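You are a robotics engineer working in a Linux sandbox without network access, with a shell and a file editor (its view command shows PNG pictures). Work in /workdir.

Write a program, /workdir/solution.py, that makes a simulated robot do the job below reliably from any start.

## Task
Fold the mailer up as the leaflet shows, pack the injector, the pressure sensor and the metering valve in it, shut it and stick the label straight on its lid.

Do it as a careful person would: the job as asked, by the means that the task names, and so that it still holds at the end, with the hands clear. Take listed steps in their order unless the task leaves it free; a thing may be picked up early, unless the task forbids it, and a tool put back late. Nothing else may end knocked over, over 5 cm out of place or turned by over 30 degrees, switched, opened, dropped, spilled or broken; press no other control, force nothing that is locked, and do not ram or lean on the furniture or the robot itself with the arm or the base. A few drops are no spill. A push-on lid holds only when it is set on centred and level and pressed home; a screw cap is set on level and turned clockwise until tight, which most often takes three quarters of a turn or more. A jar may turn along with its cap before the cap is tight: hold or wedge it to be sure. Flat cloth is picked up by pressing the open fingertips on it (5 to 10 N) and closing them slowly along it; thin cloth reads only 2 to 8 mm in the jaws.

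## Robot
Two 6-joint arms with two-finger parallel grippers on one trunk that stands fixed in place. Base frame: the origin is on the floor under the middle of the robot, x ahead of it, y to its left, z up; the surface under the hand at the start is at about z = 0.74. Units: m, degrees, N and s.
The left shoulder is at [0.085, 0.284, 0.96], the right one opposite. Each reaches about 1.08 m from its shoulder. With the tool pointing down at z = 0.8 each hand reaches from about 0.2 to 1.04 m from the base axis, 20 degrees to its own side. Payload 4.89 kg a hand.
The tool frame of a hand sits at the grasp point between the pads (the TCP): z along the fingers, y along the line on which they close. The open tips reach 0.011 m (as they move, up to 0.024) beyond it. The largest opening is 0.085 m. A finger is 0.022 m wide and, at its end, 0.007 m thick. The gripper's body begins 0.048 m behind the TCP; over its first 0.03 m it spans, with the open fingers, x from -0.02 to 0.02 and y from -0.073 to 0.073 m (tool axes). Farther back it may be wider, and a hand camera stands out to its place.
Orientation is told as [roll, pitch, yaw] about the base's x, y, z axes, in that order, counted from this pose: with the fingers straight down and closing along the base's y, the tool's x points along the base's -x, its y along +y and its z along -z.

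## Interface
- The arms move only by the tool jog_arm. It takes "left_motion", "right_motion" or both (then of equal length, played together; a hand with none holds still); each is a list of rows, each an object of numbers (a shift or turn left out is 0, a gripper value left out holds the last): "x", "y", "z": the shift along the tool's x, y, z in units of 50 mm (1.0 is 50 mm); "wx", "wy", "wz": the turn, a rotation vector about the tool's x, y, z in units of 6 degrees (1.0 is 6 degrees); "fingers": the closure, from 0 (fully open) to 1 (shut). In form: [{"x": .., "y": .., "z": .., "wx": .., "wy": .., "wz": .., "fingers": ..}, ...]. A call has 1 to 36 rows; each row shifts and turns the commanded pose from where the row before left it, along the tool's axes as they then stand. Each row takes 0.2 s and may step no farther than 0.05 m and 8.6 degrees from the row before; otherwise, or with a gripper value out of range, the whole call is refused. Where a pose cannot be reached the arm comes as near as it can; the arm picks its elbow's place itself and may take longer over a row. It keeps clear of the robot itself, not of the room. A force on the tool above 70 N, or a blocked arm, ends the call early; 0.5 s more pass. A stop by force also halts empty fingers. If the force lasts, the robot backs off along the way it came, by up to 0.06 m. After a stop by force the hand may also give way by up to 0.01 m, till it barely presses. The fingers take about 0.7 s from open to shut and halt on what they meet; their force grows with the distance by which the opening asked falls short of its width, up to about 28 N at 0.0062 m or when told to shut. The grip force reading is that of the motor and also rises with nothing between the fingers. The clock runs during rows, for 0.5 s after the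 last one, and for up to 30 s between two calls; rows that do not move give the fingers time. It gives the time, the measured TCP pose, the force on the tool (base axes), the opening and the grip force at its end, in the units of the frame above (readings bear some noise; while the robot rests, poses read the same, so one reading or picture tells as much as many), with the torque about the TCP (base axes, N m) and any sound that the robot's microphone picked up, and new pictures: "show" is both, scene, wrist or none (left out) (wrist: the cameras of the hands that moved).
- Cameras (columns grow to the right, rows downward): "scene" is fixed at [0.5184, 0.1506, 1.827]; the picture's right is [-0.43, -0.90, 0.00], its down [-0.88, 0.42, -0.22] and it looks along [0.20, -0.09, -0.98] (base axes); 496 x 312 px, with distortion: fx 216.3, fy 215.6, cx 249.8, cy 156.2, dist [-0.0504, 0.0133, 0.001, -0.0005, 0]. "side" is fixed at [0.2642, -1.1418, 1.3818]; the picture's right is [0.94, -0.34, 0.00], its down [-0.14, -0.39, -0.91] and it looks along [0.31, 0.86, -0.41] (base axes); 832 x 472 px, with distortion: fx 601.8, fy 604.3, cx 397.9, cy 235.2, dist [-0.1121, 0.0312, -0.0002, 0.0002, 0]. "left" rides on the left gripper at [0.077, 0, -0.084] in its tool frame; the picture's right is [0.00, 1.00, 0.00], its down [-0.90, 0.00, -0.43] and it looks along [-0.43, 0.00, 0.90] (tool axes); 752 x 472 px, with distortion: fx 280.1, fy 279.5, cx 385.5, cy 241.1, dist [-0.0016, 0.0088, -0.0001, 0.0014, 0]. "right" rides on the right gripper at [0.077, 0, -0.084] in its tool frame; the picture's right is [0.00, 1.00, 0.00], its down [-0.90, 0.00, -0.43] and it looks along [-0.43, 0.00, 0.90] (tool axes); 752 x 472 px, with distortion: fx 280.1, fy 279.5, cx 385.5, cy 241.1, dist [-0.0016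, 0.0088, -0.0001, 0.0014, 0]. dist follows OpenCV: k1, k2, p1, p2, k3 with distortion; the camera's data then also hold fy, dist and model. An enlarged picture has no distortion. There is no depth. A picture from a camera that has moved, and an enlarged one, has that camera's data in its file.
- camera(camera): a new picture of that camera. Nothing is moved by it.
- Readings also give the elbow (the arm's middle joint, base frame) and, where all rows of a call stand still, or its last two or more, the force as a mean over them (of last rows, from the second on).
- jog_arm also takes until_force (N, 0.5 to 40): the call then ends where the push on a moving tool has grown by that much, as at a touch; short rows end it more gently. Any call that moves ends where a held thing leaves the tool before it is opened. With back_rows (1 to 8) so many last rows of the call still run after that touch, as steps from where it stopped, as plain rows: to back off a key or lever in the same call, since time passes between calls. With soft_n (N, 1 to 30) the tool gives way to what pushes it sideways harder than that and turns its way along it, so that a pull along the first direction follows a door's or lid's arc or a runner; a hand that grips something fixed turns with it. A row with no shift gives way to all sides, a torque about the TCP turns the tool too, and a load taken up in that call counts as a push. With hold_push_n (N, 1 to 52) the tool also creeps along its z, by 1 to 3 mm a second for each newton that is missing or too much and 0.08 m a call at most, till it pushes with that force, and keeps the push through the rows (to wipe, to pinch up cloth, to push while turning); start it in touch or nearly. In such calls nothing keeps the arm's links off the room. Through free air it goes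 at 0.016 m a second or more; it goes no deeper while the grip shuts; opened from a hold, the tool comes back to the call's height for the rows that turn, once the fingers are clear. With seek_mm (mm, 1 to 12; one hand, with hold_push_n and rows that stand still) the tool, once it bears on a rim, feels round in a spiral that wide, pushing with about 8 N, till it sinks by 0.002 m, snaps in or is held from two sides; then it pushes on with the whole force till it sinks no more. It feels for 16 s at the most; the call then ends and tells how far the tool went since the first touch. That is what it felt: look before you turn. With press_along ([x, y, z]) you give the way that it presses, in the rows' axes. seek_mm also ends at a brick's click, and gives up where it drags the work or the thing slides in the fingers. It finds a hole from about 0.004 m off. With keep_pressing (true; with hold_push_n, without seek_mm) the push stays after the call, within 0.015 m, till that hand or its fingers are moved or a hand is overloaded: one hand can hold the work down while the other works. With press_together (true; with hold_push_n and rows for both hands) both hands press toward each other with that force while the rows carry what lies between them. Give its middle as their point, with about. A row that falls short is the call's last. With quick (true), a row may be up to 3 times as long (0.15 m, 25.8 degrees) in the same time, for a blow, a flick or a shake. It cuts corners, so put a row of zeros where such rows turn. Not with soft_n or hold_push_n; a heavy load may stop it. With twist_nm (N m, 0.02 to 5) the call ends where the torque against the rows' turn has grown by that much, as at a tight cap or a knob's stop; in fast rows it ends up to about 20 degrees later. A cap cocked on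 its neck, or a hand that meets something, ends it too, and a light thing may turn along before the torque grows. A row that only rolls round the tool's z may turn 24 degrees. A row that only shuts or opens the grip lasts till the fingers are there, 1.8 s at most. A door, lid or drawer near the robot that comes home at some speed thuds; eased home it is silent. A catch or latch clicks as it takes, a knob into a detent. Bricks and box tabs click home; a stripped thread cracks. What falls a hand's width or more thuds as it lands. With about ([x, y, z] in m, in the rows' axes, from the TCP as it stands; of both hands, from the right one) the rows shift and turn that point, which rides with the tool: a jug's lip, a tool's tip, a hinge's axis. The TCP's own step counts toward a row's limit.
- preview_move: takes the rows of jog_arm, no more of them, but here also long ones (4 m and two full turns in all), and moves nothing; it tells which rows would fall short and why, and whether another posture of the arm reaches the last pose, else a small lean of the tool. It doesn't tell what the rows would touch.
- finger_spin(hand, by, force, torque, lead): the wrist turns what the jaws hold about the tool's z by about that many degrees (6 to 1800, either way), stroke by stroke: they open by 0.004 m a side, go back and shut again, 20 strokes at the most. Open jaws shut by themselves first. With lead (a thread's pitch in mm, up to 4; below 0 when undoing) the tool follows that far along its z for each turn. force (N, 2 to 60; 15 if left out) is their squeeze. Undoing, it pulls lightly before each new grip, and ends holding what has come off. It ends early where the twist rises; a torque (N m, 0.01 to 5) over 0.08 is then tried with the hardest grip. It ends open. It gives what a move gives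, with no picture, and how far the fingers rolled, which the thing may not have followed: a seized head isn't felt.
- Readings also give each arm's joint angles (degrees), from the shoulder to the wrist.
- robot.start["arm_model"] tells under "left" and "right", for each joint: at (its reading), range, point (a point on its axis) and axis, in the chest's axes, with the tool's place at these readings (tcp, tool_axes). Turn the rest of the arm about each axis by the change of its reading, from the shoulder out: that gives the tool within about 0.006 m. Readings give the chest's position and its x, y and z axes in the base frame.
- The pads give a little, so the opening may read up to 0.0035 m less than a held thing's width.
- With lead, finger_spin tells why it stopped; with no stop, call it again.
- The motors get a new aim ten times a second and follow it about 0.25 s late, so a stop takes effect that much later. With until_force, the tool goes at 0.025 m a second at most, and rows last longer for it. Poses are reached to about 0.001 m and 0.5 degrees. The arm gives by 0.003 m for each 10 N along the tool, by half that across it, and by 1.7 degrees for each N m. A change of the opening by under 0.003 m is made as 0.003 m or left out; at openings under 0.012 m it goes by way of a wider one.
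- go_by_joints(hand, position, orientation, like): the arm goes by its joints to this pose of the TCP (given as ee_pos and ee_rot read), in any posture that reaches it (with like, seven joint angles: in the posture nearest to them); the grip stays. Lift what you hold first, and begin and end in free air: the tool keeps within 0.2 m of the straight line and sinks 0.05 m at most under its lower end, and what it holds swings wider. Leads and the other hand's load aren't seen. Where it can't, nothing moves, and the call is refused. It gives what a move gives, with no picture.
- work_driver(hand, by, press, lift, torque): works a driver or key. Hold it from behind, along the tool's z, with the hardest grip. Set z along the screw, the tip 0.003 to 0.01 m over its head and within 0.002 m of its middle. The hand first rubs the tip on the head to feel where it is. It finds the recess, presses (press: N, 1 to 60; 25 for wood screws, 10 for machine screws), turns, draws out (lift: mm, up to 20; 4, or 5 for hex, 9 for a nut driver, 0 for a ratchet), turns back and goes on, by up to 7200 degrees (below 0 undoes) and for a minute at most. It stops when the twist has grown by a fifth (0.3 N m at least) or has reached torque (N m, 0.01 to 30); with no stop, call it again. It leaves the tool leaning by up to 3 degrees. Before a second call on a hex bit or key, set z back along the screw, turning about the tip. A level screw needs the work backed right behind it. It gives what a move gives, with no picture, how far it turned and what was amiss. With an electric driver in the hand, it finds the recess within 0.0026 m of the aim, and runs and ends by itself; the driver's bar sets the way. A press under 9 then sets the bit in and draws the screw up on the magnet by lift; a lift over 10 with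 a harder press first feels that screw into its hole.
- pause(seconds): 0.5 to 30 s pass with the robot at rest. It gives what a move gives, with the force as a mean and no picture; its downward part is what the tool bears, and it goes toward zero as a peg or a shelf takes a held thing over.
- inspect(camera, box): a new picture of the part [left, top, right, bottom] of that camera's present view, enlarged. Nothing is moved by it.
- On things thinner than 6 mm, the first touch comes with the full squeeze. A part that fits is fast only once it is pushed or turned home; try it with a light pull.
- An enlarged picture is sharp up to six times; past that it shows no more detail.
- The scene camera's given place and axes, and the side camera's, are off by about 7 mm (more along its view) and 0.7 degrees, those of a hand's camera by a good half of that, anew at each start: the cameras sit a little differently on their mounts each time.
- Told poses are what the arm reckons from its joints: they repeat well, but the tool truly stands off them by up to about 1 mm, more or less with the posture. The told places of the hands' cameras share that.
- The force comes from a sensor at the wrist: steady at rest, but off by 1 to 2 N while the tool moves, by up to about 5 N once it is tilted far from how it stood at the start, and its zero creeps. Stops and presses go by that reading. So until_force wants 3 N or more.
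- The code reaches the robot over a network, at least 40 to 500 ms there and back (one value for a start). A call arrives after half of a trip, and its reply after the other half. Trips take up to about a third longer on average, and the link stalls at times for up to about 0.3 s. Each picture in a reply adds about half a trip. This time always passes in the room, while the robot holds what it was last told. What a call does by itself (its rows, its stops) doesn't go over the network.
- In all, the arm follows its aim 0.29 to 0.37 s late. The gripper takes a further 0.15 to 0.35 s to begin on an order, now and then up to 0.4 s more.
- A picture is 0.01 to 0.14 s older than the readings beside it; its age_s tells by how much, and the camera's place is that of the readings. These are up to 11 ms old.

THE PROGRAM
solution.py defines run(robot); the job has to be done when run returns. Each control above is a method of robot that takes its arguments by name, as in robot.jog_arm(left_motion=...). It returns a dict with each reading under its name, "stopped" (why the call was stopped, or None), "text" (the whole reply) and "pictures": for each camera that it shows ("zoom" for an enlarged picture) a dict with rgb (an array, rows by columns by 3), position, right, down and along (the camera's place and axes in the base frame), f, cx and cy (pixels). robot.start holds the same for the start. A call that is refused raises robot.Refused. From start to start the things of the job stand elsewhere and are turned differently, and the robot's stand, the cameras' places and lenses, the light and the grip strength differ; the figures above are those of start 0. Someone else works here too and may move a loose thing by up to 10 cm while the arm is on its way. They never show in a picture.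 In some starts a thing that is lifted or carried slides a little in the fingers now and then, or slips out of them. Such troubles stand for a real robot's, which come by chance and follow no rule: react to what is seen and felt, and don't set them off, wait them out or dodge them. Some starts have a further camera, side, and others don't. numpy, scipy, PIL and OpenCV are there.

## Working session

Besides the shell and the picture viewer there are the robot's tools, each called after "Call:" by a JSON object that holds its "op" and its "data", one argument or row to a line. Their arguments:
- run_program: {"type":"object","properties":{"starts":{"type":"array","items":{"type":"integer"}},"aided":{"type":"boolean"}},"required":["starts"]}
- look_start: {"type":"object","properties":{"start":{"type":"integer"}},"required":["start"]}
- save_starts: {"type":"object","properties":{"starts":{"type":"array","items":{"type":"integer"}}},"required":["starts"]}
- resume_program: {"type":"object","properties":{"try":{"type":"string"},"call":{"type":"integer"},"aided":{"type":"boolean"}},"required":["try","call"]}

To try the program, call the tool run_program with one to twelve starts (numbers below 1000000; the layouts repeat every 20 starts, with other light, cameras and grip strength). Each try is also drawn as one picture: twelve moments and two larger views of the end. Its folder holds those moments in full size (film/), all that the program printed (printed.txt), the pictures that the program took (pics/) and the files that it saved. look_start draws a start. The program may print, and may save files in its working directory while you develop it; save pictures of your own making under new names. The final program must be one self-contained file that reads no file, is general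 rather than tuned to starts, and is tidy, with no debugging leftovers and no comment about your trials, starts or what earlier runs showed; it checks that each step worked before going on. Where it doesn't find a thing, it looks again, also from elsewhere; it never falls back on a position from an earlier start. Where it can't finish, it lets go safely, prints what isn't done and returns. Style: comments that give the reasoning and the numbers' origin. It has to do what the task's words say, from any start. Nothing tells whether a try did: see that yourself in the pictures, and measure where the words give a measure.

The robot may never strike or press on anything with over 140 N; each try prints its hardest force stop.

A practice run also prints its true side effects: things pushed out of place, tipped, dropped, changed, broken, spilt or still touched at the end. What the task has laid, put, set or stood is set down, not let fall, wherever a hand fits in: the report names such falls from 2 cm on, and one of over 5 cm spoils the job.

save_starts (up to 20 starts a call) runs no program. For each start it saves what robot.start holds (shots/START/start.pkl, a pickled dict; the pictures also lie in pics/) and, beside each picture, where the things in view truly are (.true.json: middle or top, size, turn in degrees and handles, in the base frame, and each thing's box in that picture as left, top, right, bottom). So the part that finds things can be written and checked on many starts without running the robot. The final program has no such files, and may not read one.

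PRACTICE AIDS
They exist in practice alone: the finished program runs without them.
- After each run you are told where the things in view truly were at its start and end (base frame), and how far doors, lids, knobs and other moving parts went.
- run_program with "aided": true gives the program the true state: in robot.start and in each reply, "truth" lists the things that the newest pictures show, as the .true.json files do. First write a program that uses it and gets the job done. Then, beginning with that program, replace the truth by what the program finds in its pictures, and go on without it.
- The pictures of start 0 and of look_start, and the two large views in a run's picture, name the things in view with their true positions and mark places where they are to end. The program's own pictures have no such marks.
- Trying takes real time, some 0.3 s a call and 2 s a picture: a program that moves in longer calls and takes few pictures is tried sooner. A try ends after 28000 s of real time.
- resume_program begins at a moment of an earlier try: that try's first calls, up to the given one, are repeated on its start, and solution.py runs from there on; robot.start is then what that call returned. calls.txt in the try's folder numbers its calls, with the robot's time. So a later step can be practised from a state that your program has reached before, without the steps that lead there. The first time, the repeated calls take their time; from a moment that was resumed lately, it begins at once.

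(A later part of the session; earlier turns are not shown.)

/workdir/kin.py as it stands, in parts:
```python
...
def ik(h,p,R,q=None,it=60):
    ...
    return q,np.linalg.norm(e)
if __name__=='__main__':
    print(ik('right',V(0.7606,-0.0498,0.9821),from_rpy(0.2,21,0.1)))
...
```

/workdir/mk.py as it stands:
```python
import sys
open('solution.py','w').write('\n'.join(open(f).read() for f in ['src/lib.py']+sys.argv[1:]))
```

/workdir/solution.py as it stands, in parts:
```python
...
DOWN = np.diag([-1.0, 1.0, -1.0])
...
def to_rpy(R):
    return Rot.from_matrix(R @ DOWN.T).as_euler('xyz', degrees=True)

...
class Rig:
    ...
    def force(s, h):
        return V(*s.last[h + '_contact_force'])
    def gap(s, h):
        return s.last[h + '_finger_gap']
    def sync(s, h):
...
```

View /workdir/runs/013_start14/pics/039_zoom.png

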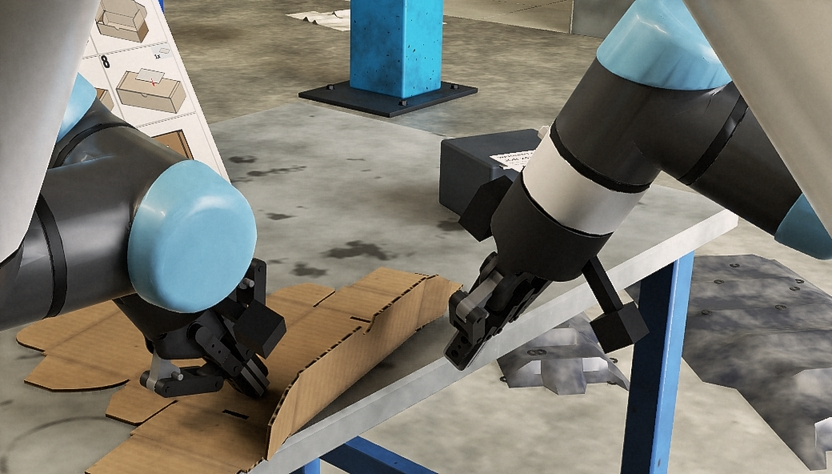

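```bash
cd /workdir
cat > sim.py <<'E'
"""My own rough model of the blank and two floating grippers, with the robot's call interface."""
import sys, math, time, pickle, numpy as np, mujoco, cv2
from scipy.spatial.transform import Rotation as Rot
import kin
T=2.9
def mirror(p): return [(-a,b) for a,b in p]
EAR=[(100.2,52.3),(141,52.3),(144.5,56),(144.5,83.5),(119,99.5),(100.2,100.5)]
WING=[(91.5,102.5),(103,104),(112,110),(122,121),(135.5,142),(135.5,171),(91.5,187)]
PAN={ # name: parent, pivot(u,v), axis, polygon, crease length
 'front wall':('base',(0,-49.2),(-1,0),[(-100.2,-49.2),(100.2,-49.2),(100.2,-101.8),(-100.2,-101.8)],200),
 'back wall':('base',(0,49.2),(1,0),[(-100.2,49.2),(100.2,49.2),(100.2,101.8),(-100.2,101.8)],200),
 'lid':('back wall',(0,101.8),(1,0),[(-91.5,101.8),(91.5,101.8),(91.5,196),(-91.5,196)],183),
 'tuck flap':('lid',(0,196),(1,0),[(-87,196),(87,196),(87,222),(81,236),(66,242),(-66,242),(-81,236),(-87,222)],174)}
for s,n in ((1,'right'),(-1,'left')):
    m=(lambda p:p) if s>0 else mirror
    PAN[n+' front ear']=('front wall',(s*100.2,-75),(0,-s),m([(a,-b) for a,b in EAR]),48)
    PAN[n+' back ear']=('back wall',(s*100.2,75),(0,-s),m(EAR),48)
    PAN[n+' lid wing']=('lid',(s*91.5,145),(0,-s),m(WING),85)
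    PAN[n+' outer wall']=('base',(s*103.6,0),(0,-s),m([(103.6,-49.6),(110,-50.7),(156.7,-50.7),(156.7,50.7),(110,50.7),(103.6,49.6)]),99)
    PAN[n+' wall top']=(n+' outer wall',(s*156.7,0),(0,-s),m([(156.7,-46.7),(163.3,-46.7),(163.3,46.7),(156.7,46.7)]),93)
    PAN[n+' inner wall']=(n+' wall top',(s*163.3,0),(0,-s),m([(163.3,-46.5),(214.3,-43.5),(214.3,43.5),(163.3,46.5)]),93)
BASE=[(-103.6,-49.2),(103.6,-49.2),(103.6,49.2),(-103.6,49.2)]
def f(a): return ' '.join(f'{x:.6g}' for x in np.ravel(a))
def ext(g): 
    y=37-(85.4-g*1000)/2; return (10.5+math.sqrt(57.5**2-y*y)-44)/1000
def build(edge,o,yaw,mu,parts):
    assets=[]
    def body(n):
        if n=='base': piv=(0,0); poly=BASE; head=f'<body name="base" pos="{o[0]} {o[1]} {0.74+T/2000}" euler="0 0 {yaw}"><freejoint name="base"/>'
        else:
            par,piv,ax,poly,L=PAN[n]; pp=(0,0) if par=='base' else PAN[par][1]
            head=f'<body name="{n}" pos="{(piv[0]-pp[0])/1000} {(piv[1]-pp[1])/1000} 0"><joint name="{n}" axis="{ax[0]} {ax[1]} 0" range="-22 180" solreflimit="0.004 1" stiffness="{1.1*L/200}" damping="{0.012*L/200}" armature="{4e-5}" frictionloss="{0.004*L/200}"/>'
        assets.append(f'<mesh name="{n}" vertex="{f([[(a-piv[0])/1000,(b-piv[1])/1000,z*T/2000] for a,b in poly for z in (-1,1)])}"/>')
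        return head+f'<geom name="{n}" type="mesh" mesh="{n}" density="165" friction="0.37" rgba="0.75 0.58 0.36 1"/>'+''.join(body(k) for k,v in PAN.items() if v[0]==n)+'</body>'
    box=body('base'); hands=''; eq=''; act=''
    for h,c in (('left','0.3 0.35 0.6 1'),('right','0.6 0.3 0.3 1')):
        G=f'friction="{mu}" priority="1" contype="{2 if h=="left" else 4}" conaffinity="{5 if h=="left" else 3}" rgba="{c}" mass="0"'
        hands+=f'<body name="{h}_m" mocap="true"/><body name="{h}" gravcomp="1"><freejoint name="{h}"/><inertial pos="0 0 0" mass="2" diaginertia="0.02 0.02 0.02"/>'
        hands+=f'<geom name="{h} palm" type="box" size="0.03 0.04 0.014" pos="0 0 -0.078" {G}/><geom name="{h} base" type="cylinder" size="0.0385 0.03" pos="0 0 -0.12" {G}/><geom name="{h} wrist" type="cylinder" size="0.042 0.075" pos="0 0 -0.222" {G}/>'
        hands+=f'<geom name="{h} camera" type="box" size="0.018 0.02 0.018" pos="0.083 0 -0.097" euler="0 -25 0" {G}/><geom name="{h} stalk" type="box" size="0.025 0.008 0.008" pos="0.055 0 -0.11" {G}/>'
        for s in (1,-1):
            hands+=f'<geom name="{h} knuckle{s}" type="box" size="0.0195 0.0055 0.034" {G}/><geom name="{h} coupler{s}" type="box" size="0.011 0.0055 0.03" {G}/><geom name="{h} driver{s}" type="box" size="0.011 0.007 0.022" {G}/>'
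            assets.append(f'<mesh name="{h}fol{s}" vertex="{f([[x,s*y/1000,-z/1000] for x in (-0.0125,0.0125) for y,z in ((1,36),(9,33),(2,49),(30,46),(31,54),(25,57))])}"/>')
            hands+=f'<body name="{h}f{s}" gravcomp="1"><inertial pos="0 0 0" mass="0.1" diaginertia="1e-4 1e-4 1e-4"/><joint name="{h}y{s}" type="slide" axis="0 {s} 0" range="0 0.0427" damping="150" armature="0.5"/><joint name="{h}z{s}" type="slide" axis="0 0 1" stiffness="200000" damping="600" armature="1"/><geom name="{h} pad{s}" type="box" size="0.011 0.0034 0.01875" pos="0 {s*0.0034} -0.01875" {G}/><geom name="{h} follower{s}" type="mesh" mesh="{h}fol{s}" {G}/></body>'
            act+=f'<position name="{h}{s}" joint="{h}y{s}" kp="9000" forcerange="-28 28"/>'
        hands+='</body>'
        eq+=f'<joint joint1="{h}y1" joint2="{h}y-1" solref="0.003 1"/>'
    eq+=''.join(f'<connect name="{n}tab" body1="{n} inner wall" body2="base" anchor="{s*0.0531} 0 0" active="false" solref="0.004 1"/>' for s,n in ((1,'right'),(-1,'left')))
    loose=''.join(f'<body name="p{i}" pos="0.3 {0.3*i} -1"><freejoint/><geom type="box" size="{f(sz)}" mass="{ms}" friction="0.5" rgba="0.2 0.2 0.2 1"/></body>' for i,(sz,ms) in enumerate(parts))
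    return f'''<mujoco><option timestep="0.001" integrator="implicitfast" cone="elliptic" impratio="10"><flag midphase="disable"/></option>
<default><geom solref="0.004 1" solimp="0.95 0.99 0.001"/></default><asset>{''.join(assets)}</asset>
<worldbody><geom name="table" type="box" size="0.35 0.6 0.015" pos="{edge+0.35} 0 0.725" friction="0.37" rgba="0.75 0.77 0.75 1"/><geom type="plane" size="3 3 1" pos="0 0 -1.05" group="4"/>{box}{hands}{loose}</worldbody><equality>{eq}</equality><actuator>{act}</actuator></mujoco>'''
class Refused(Exception): pass
class Robot:
    Refused=Refused
    def __init__(s,edge=0.55,o=(0.57,0),yaw=-90,keep=0.55,mu=0.45,noise=0.0,seed=0,quiet=False):
        s.m=m=mujoco.MjModel.from_xml_string(build(edge,o,yaw,mu,[((0.072,0.011,0.011),0.25),((0.03,0.011,0.011),0.08),((0.033,0.011,0.011),0.12)])); s.d=d=mujoco.MjData(m)
        s.keep=keep; s.edge=edge; s.rng=np.random.default_rng(seed); s.noise=noise; s.quiet=quiet
        s.names=list(PAN); s.j=np.array([m.joint(n).id for n in s.names]); s.qa=m.jnt_qposadr[s.j]; s.len=np.array([PAN[n][4] for n in s.names])/200
        s.hi=np.zeros(len(s.j)); s.lo=np.zeros(len(s.j))
        s.H=('left','right'); s.cmd={'left':[np.array([0.6,0.3,1.0]),kin.DOWN.copy()],'right':[np.array([0.6,-0.25,1.0]),kin.DOWN.copy()]}
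        s.aim={h:[s.cmd[h][0].copy(),s.cmd[h][1].copy()] for h in s.H}; s.bias={h:s.rng.normal(0,noise*0.7,3) for h in s.H}; s.err={h:np.zeros(3) for h in s.H}
        s.want={h:0.0854 for h in s.H}; s.gaim={h:0.0854 for h in s.H}; s.keepp={}; s.q={h:None for h in s.H}; s.sounds=[]; s.hits={}; s.frames=[]
        s.b={h:m.body(h).id for h in s.H}; s.ja={h:(m.joint(h).qposadr[0],m.joint(h).dofadr[0]) for h in s.H}
        s.fy={h:m.joint(h+'y1').qposadr[0] for h in s.H}; s.fz={h:[m.joint(f'{h}z{k}').qposadr[0] for k in (1,-1)] for h in s.H}
        s.lastgap={h:-1 for h in s.H}
        for h in s.H:
            a,b=s.ja[h]; d.qpos[a:a+3]=s.cmd[h][0]; d.qpos[a+3:a+7]=Rot.from_matrix(s.cmd[h][1]).as_quat(scalar_first=True)
            m.dof_damping[b:b+3]=260; m.dof_damping[b+3:b+6]=1.6
            for k in (1,-1): d.qpos[m.joint(f'{h}y{k}').qposadr[0]]=0.0427; d.qpos[m.joint(f'{h}z{k}').qposadr[0]]=ext(0.0854)
        s.F={h:np.zeros(3) for h in s.H}
        mujoco.mj_forward(m,d); s.tick(20); s.start=s.reply(None)
    def links(s,h):
        g=2*s.d.qpos[s.fy[h]]
        for a in s.fz[h]: s.m.qpos_spring[a]=ext(g)
        if abs(g-s.lastgap[h])<2e-4: return
        s.lastgap[h]=g; e=ext(g)*1000; g*=1000; a=0.8*(1-g/85.4)
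        D=(30.6+31.5*math.cos(a)+4.1*math.sin(a),54.9+31.5*math.sin(a)-4.1*math.cos(a)-139)
        for k in (1,-1):
            for n,p,q in (('knuckle',(13.2,-78),(g/2+7.5,e-44.5)),('coupler',D,(g/2+25.5,e-51)),('driver',(30.6,-84),D)):
                i=s.m.geom(f'{h} {n}{k}').id; s.m.geom_sameframe[i]=0; s.m.geom_pos[i]=[0,k*(p[0]+q[0])/2000,(p[1]+q[1])/2000]
                t=math.atan2(-k*(q[0]-p[0]),q[1]-p[1]); s.m.geom_quat[i]=[math.cos(t/2),math.sin(t/2),0,0]
    def tick(s,n):
        m,d=s.m,s.d
        for _ in range(n):
            q=np.degrees(d.qpos[s.qa]); s.hi=np.maximum(s.hi,q); s.lo=np.minimum(s.lo,q)
            rest=s.keep*(np.maximum(s.hi-8.4,0)+np.minimum(s.lo+8.4,0)); w=np.maximum(np.maximum(s.hi,-s.lo),8.4)
            m.qpos_spring[s.qa]=np.radians(rest); m.jnt_stiffness[s.j]=s.len*np.maximum(0.2,0.135/np.radians(w-s.keep*(w-8.4)))
            for i,h in enumerate(s.H):
                s.gaim[h]+=np.clip(s.want[h]-s.gaim[h],-0.0006,0.0006); d.ctrl[2*i:2*i+2]=s.gaim[h]/2-(0.003 if s.gaim[h]<1e-4 else 0); s.links(h)
                b=s.b[h]; R=d.xmat[b].reshape(3,3); e=s.aim[h][0]+s.bias[h]+s.err[h]-d.xpos[b]; E=s.aim[h][1]@R.T
                d.xfrc_applied[b,:3]=4200*e; d.xfrc_applied[b,3:]=17*np.array([E[2,1]-E[1,2],E[0,2]-E[2,0],E[1,0]-E[0,1]])
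            mujoco.mj_step(m,d,5)
        for n,k in (('right',1),('left',-1)):
            e=m.equality(n+'tab').id
            if not d.eq_active[e] and d.qpos[m.joint(n+' inner wall').qposadr[0]]>1:
                a=d.body(n+' inner wall'); b=d.body('base'); p=b.xmat.reshape(3,3).T@(a.xpos+a.xmat.reshape(3,3)@[k*0.0531,0,0]-b.xpos)
                if np.linalg.norm(p-[k*0.097,0,0])<0.0012: m.eq_data[e,3:6]=[k*0.097,0,0]; d.eq_active[e]=1; s.sounds.append('a click')
        F={h:np.zeros(3) for h in s.H}; c6=np.zeros(6)
        for i in range(d.ncon):
            c=d.contact[i]; r=[m.body_rootid[m.geom_bodyid[g]] for g in c.geom]
            for h in s.H:
                if s.b[h] in r:
                    mujoco.mj_contactForce(m,d,i,c6); fw=c.frame.reshape(3,3).T@c6[:3]; F[h]+=fw if r[1]==s.b[h] else -fw
                    k=r.index(s.b[h]); a,b=m.geom(c.geom[k]).name,m.geom(c.geom[1-k]).name
                    if c6[0]>0.15: key=(a.rstrip('-1'),b); s.hits[key]=max(s.hits.get(key,0),c6[0])
        s.F=F
    def pose(s,h): return s.d.xpos[s.b[h]]-s.bias[h], s.d.xmat[s.b[h]].reshape(3,3).copy()
    def truth(s):
        b=s.d.body('base'); R=b.xmat.reshape(3,3)
        out=[dict(name='mailer',centre=np.round(b.xpos,4).tolist(),yaw=round(math.degrees(math.atan2(R[1,0],R[0,0])),1),tilt=round(math.degrees(math.acos(min(1,R[2,2])))))]
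        out+=[dict(name='mailer '+n,now=round(math.degrees(s.d.qpos[a]),1),pivot=s.d.body(n).xpos.tolist(),axis=s.d.xaxis[j].tolist()) for n,a,j in zip(s.names,s.qa,s.j)]
        return out
    def reply(s,stopped):
        r=dict(stopped=stopped,clock=round(s.d.time,1),text=('sound: '+', '.join(s.sounds)) if s.sounds else 'clock',truth=s.truth(),pictures={}); s.sounds=[]
        for h in s.H:
            p,R=s.pose(h); r[h+'_ee_pos']=np.round(p,4).tolist(); r[h+'_ee_rot']=np.round(kin.to_rpy(R),1).tolist()
            r[h+'_contact_force']=np.round(s.F[h],1).tolist(); r[h+'_finger_gap']=round(2*s.d.qpos[s.fy[h]],4); r[h+'_ft_torque']=[0,0,0]
        return r
    def reach(s,h):
        q,e=kin.ik(h,*s.cmd[h],s.q[h],25); s.q[h]=q
        if (e>2e-3 or q[2]<12) and not s.quiet: print(f'   !! {h} reach e={e:.3f} q={np.round(q)} at {np.round(s.cmd[h][0],3)}')
    def jog_arm(s,left_motion=None,right_motion=None,until_force=None,hold_push_n=None,press_along=None,keep_pressing=False,show=None,**kw):
        rows={h:r for h,r in zip(s.H,(left_motion,right_motion)) if r}; n=len(next(iter(rows.values()))); assert n<=36 and not kw,kw
        F0={h:s.F[h].copy() for h in s.H}; stopped=None
        for h in rows: s.keepp.pop(h,None)
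        def creep(h,N,ax):
            a=s.cmd[h][1]@ax; dd=a*np.clip((N+s.F[h]@a)*0.0015,-0.03,0.03)*0.05; s.cmd[h][0]=s.cmd[h][0]+dd; s.aim[h][0]=s.aim[h][0]+dd
        ax=np.array(press_along if press_along is not None else [0,0,1.0]); ax=ax/np.linalg.norm(ax)
        for i in range(n+1):
            st={}; k=4
            for h in rows:
                w=rows[h][i] if i<n else {}
                dp=np.array([w.get(a,0) for a in 'xyz'])*0.05; rv=np.array([w.get('w'+a,0) for a in 'xyz'])*6
                assert np.linalg.norm(dp)<=0.0501 and (np.linalg.norm(rv)<=8.6 or (abs(rv[2])<=24 and np.hypot(*rv[:2])<1e-6)),(dp,rv)
                st[h]=(s.cmd[h][1]@dp,np.radians(rv))
                if np.linalg.norm(dp)>1e-4: s.err[h]=0.6*s.err[h]+0.8*s.rng.normal(0,s.noise*0.5,3)
                if 'fingers' in w:
                    s.want[h]=0.0854*(1-w['fingers'])
                    if not dp.any() and not rv.any(): k=max(k,int(abs(s.want[h]-s.gaim[h])/0.006)+5)
                if until_force: k=max(k,math.ceil(np.linalg.norm(dp)/0.025/0.05))
            if i==n: k=10
            for j in range(k):
                for h,(dp,rv) in st.items():
                    dR=Rot.from_rotvec(rv/k/2).as_matrix() if rv.any() else None
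                    st[h]=(dp,rv); s.cmd[h][0]=s.cmd[h][0]+dp/k
                    if dR is not None: s.cmd[h][1]=s.cmd[h][1]@dR@dR
                    if hold_push_n: creep(h,hold_push_n,ax)
                for h,(N,a) in s.keepp.items(): creep(h,N,a)
                for h in s.H: s.aim[h]=[s.cmd[h][0].copy(),s.cmd[h][1].copy()]
                s.tick(10)
                for h in s.H:
                    if np.linalg.norm(s.F[h])>70: stopped=f'stopped in row {i+1} ({h} hand): the force on the tool passed its limit'
                    if until_force and h in rows and i<n and np.linalg.norm(s.F[h]-F0[h])>until_force: stopped=f'stopped in row {i+1} ({h} hand): the force on the tool changed by as much as was asked'
                if stopped: break
            if stopped:
                for h in rows: s.cmd[h]=list(s.pose(h)); s.cmd[h][0]=s.cmd[h][0]-s.err[h]; s.aim[h]=[s.cmd[h][0].copy(),s.cmd[h][1].copy()]
                s.tick(100); break
            if i%6==5 or i==n-1:
                for h in rows: s.reach(h)
        if keep_pressing and not stopped:
            for h in rows: s.keepp[h]=(hold_push_n,ax)
        return s.reply(stopped)
    def pause(s,seconds): s.tick(int(seconds*200)); return s.reply(None)
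    def camera(s,camera): return s.reply(None)
    def inspect(s,camera,box): return s.reply(None)
    def load(s):
        b=s.d.body('base'); R=b.xmat.reshape(3,3)
        for i,p in enumerate(((0,0.02,0.014),(-0.04,-0.02,0.014),(0.04,-0.02,0.014))):
            a=s.m.jnt_qposadr[s.m.body(f'p{i}').jntadr[0]]; s.d.qpos[a:a+3]=b.xpos+R@p; s.d.qpos[a+3:a+7]=b.xquat
    def contacts(s):
        print('   hits:',', '.join(f'{a}>{b} {v:.1f}' for (a,b),v in s.hits.items())); s.hits={}
    def view(s,az,el,at=None,span=0.5,W=420,Hh=300):
        m,d=s.m,s.d; b=d.body('base'); c=b.xpos+[0.02,0,0.05] if at is None else b.xpos+b.xmat.reshape(3,3)@np.array(at)/1000
        a,e=math.radians(az),math.radians(el); fw=np.array([math.cos(a)*math.cos(e),math.sin(a)*math.cos(e),-math.sin(e)]); rt=np.array([math.sin(a),-math.cos(a),0]); dn=np.cross(fw,rt)
        x,y=np.meshgrid((np.arange(W)-W/2)/W*span,(np.arange(Hh)-Hh/2)/W*span); v=(fw*1.2+x[...,None]*rt+y[...,None]*dn).reshape(-1,3); v/=np.linalg.norm(v,axis=1)[:,None]
        n=len(v); gid=np.zeros(n,np.int32); dist=np.zeros(n); nor=np.zeros(n*3)
        mujoco.mj_multiRay(m,d,c-fw*1.2,v.ravel(),np.array([1,1,1,0,0,0],np.uint8),1,-1,gid,dist,nor,n,10)
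        L=np.array([-0.4,0.3,0.85]); sh=0.55+0.45*(nor.reshape(-1,3)@L)
        im=np.where(gid[:,None]>=0,m.geom_rgba[gid,:3]*sh[:,None].clip(0.2,1)*1.15,1).reshape(Hh,W,3); g=gid.reshape(Hh,W)
        im[1:][g[1:]!=g[:-1]]*=0.5; im[:,1:][g[:,1:]!=g[:,:-1]]*=0.5
        return (im.clip(0,1)[...,::-1]*255).astype(np.uint8).copy()
    def shot(s,tag,az=30,el=25,**kw):
        if s.quiet: return
        im=s.view(az,el,**kw); cv2.putText(im,tag,(4,14),0,0.5,(0,0,200),1); s.frames.append(im)
    def film(s,path='v/sim.png'):
        fr=s.frames[-12:]
        if not fr: return
        while len(fr)%3: fr.append(fr[0]*0)
        cv2.imwrite(path,np.vstack([np.hstack(fr[i:i+3]) for i in range(0,len(fr),3)]))
    def save(s,name):
        st={k:v for k,v in s.__dict__.items() if k not in('frames','start')}; pickle.dump(st,open(f'/tmp/st_{name}.pkl','wb'))
    def restore(s,name):
        q=s.quiet; s.__dict__.update(pickle.load(open(f'/tmp/st_{name}.pkl','rb'))); s.quiet=q; s.start=s.reply(None)
if __name__=='__main__':
    ns={}; exec(open('solution.py').read(),ns); r=Robot(**eval('dict('+(sys.argv[2] if len(sys.argv)>2 else '')+')')); t=time.time()
    if len(sys.argv)>1 and sys.argv[1]!='-': r.restore(sys.argv[1])
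    try: ns['run'](r)
    finally: r.film(); print(f'sim {r.d.time:.0f} s in {time.time()-t:.0f} s')
E
```

```text
(no output)
```

```bash
cd /workdir && ls -la . src v runs && cat src/lib.py
```

```text
.:
total 76
drwxr-xr-x  8 agent agent  4096 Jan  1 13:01 .
drwxr-xr-x 22 root  root   4096 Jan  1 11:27 ..
-rw-r--r--  1 agent agent   967 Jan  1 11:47 dev.py
-rw-r--r--  1 agent agent  1836 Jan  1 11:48 kin.py
-rw-r--r--  1 agent agent   105 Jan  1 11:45 mk.py
drwxr-xr-x  2 agent agent  4096 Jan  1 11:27 pics
drwxr-xr-x 14 agent agent  4096 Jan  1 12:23 runs
drwxr-xr-x 22 agent agent  4096 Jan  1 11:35 shots
-rw-r--r--  1 agent agent 16477 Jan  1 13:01 sim.py
-rw-r--r--  1 agent agent  4804 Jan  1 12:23 solution.py
drwxr-xr-x  2 agent agent  4096 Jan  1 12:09 src
drwxr-xr-x  3 agent agent  4096 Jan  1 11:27 start0
drwxr-xr-x  2 agent agent  4096 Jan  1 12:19 v

runs:
total 56
drwxr-xr-x 14 agent agent 4096 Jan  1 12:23 .
drwxr-xr-x  8 agent agent 4096 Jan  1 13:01 ..
drwxr-xr-x  4 agent agent 4096 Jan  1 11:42 002_start0
drwxr-xr-x  4 agent agent 4096 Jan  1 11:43 003_start0
drwxr-xr-x  4 agent agent 4096 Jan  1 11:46 004_start0
drwxr-xr-x  4 agent agent 4096 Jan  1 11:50 005_start3
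drwxr-xr-x  4 agent agent 4096 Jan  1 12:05 006_start3
drwxr-xr-x  4 agent agent 4096 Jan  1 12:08 007_start3
drwxr-xr-x  4 agent agent 4096 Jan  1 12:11 008_start14
drwxr-xr-x  3 agent agent 4096 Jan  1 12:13 009_start14
drwxr-xr-x  3 agent agent 4096 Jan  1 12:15 010_start14
drwxr-xr-x  4 agent agent 4096 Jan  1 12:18 011_start14
drwxr-xr-x  4 agent agent 4096 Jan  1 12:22 012_start14
drwxr-xr-x  4 agent agent 4096 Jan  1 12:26 013_start14

src:
total 24
drwxr-xr-x 2 agent agent 4096 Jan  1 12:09 .
drwxr-xr-x 8 agent agent 4096 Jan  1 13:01 ..
-rw-r--r-- 1 agent agent  840 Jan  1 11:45 e1.py
-rw-r--r-- 1 agent agent 1566 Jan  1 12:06 e2.py
-rw-r--r-- 1 agent agent 1016 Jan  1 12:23 e3.py
-rw-r--r-- 1 agent agent 3787 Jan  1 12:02 lib.py

v:
total 13368
drwxr-xr-x 2 agent agent    4096 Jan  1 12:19 .
drwxr-xr-x 8 agent agent    4096 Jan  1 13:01 ..
-rw-r--r-- 1 agent agent 3530770 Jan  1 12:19 layouts.png
-rw-r--r-- 1 agent agent 3235406 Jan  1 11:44 leaf.png
-rw-r--r-- 1 agent agent 1504470 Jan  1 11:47 ortho.png
-rw-r--r-- 1 agent agent 5398642 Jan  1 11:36 scenes.png
import math, pickle
import numpy as np, cv2
from scipy.spatial.transform import Rotation as Rot

DOWN = np.diag([-1.0, 1.0, -1.0])

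def rot(axis, deg):
    a = np.asarray({'x': (1, 0, 0), 'y': (0, 1, 0), 'z': (0, 0, 1)}[axis] if isinstance(axis, str) else axis, float)
    return Rot.from_rotvec(a / np.linalg.norm(a) * math.radians(deg)).as_matrix()

def from_rpy(r, p, y):
    return rot('z', y) @ rot('y', p) @ rot('x', r) @ DOWN

def to_rpy(R):
    return Rot.from_matrix(R @ DOWN.T).as_euler('xyz', degrees=True)

def V(*a):
    return np.array(a, float)

class Rig:
    def __init__(s, robot):
        s.robot = robot
        s.last = robot.start
        s.cmd = {h: s.pose(h) for h in ('left', 'right')}
        s.truth = {}
        s.note(robot.start)
    def note(s, r):
        for t in r.get('truth') or []:
            s.truth[t['name']] = t
    def pose(s, h):
        return V(*s.last[h + '_ee_pos']), from_rpy(*s.last[h + '_ee_rot'])
    def force(s, h):
        return V(*s.last[h + '_contact_force'])
    def gap(s, h):
        return s.last[h + '_finger_gap']
    def sync(s, h):
        s.cmd[h] = s.pose(h)
    def move(s, left=None, right=None, step=0.04, turn=8.0, **kw):
        """paths: lists of (p, R, closure) with None for 'as before'"""
        paths = {h: p for h, p in (('left', left), ('right', right)) if p is not None}
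        n = max(len(p) for p in paths.values())
        rows = {h: [] for h in paths}
        cur = {h: s.cmd[h] for h in paths}
        for i in range(n):
            seg, k = {}, 1
            for h, path in paths.items():
                w = tuple(path[i]) + (None,) * 3 if i < len(path) else (None,) * 3
                p0, R0 = cur[h]
                p1 = p0 if w[0] is None else np.asarray(w[0], float)
                R1 = R0 if w[1] is None else w[1]
                rv = Rot.from_matrix(R0.T @ R1).as_rotvec()
                k = max(k, math.ceil(np.linalg.norm(p1 - p0) / step - 1e-6), math.ceil(np.degrees(np.linalg.norm(rv)) / turn - 1e-6))
                seg[h] = (p0, R0, p1, rv, w[2]); cur[h] = (p1, R1)
            for h, (p0, R0, p1, rv, g) in seg.items():
                for j in range(k):
                    R = R0 @ Rot.from_rotvec(rv * j / k).as_matrix()
                    d = R.T @ (p1 - p0) / k / 0.05
                    w = np.degrees(rv) / k / 6
                    row = dict(zip(('x', 'y', 'z', 'wx', 'wy', 'wz'), map(float, np.r_[d, w])))
                    if g is not None:
                        row['fingers'] = float(g)
                    rows[h].append(row)
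        N = len(next(iter(rows.values())))
        for a in range(0, N, 36):
            r = s.robot.jog_arm(**{h + '_motion': rows[h][a:a + 36] for h in rows}, **kw)
            s.last = r; s.note(r)
            if r['stopped']:
                for h in paths: s.sync(h)
                return r
        s.cmd.update(cur)
        return r
    def say(s, tag='', hands=('left', 'right')):
        r = s.last
        out = f"[{tag}] t={r['clock']}"
        for h in ([hands] if isinstance(hands, str) else hands):
            e = (s.pose(h)[0] - s.cmd[h][0]) * 1000
            out += f" | {h[0].upper()} {r[h+'_ee_pos']} {r[h+'_ee_rot']} e={np.round(e,1).tolist()} F={r[h+'_contact_force']} g={r[h+'_finger_gap']}"
        if r['stopped']: out += ' STOP: ' + str(r['stopped'])[:70]
        extra = [l for l in r['text'].split('\n') if not l.startswith(('left_', 'right_', 'chest', 'clock', 'left joints', 'right joints', 'stopped'))]
        print(out, extra if extra else '')
    def angles(s, r=None):
        r = r or s.last
        print('   ang:', {t['name'][7:]: t['now'] for t in r.get('truth') or [] if abs(t.get('now', 0)) > 0.9}, [(t['centre'], t['yaw'], t['tilt']) for t in r.get('truth') or [] if t['name'] == 'mailer'])
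```

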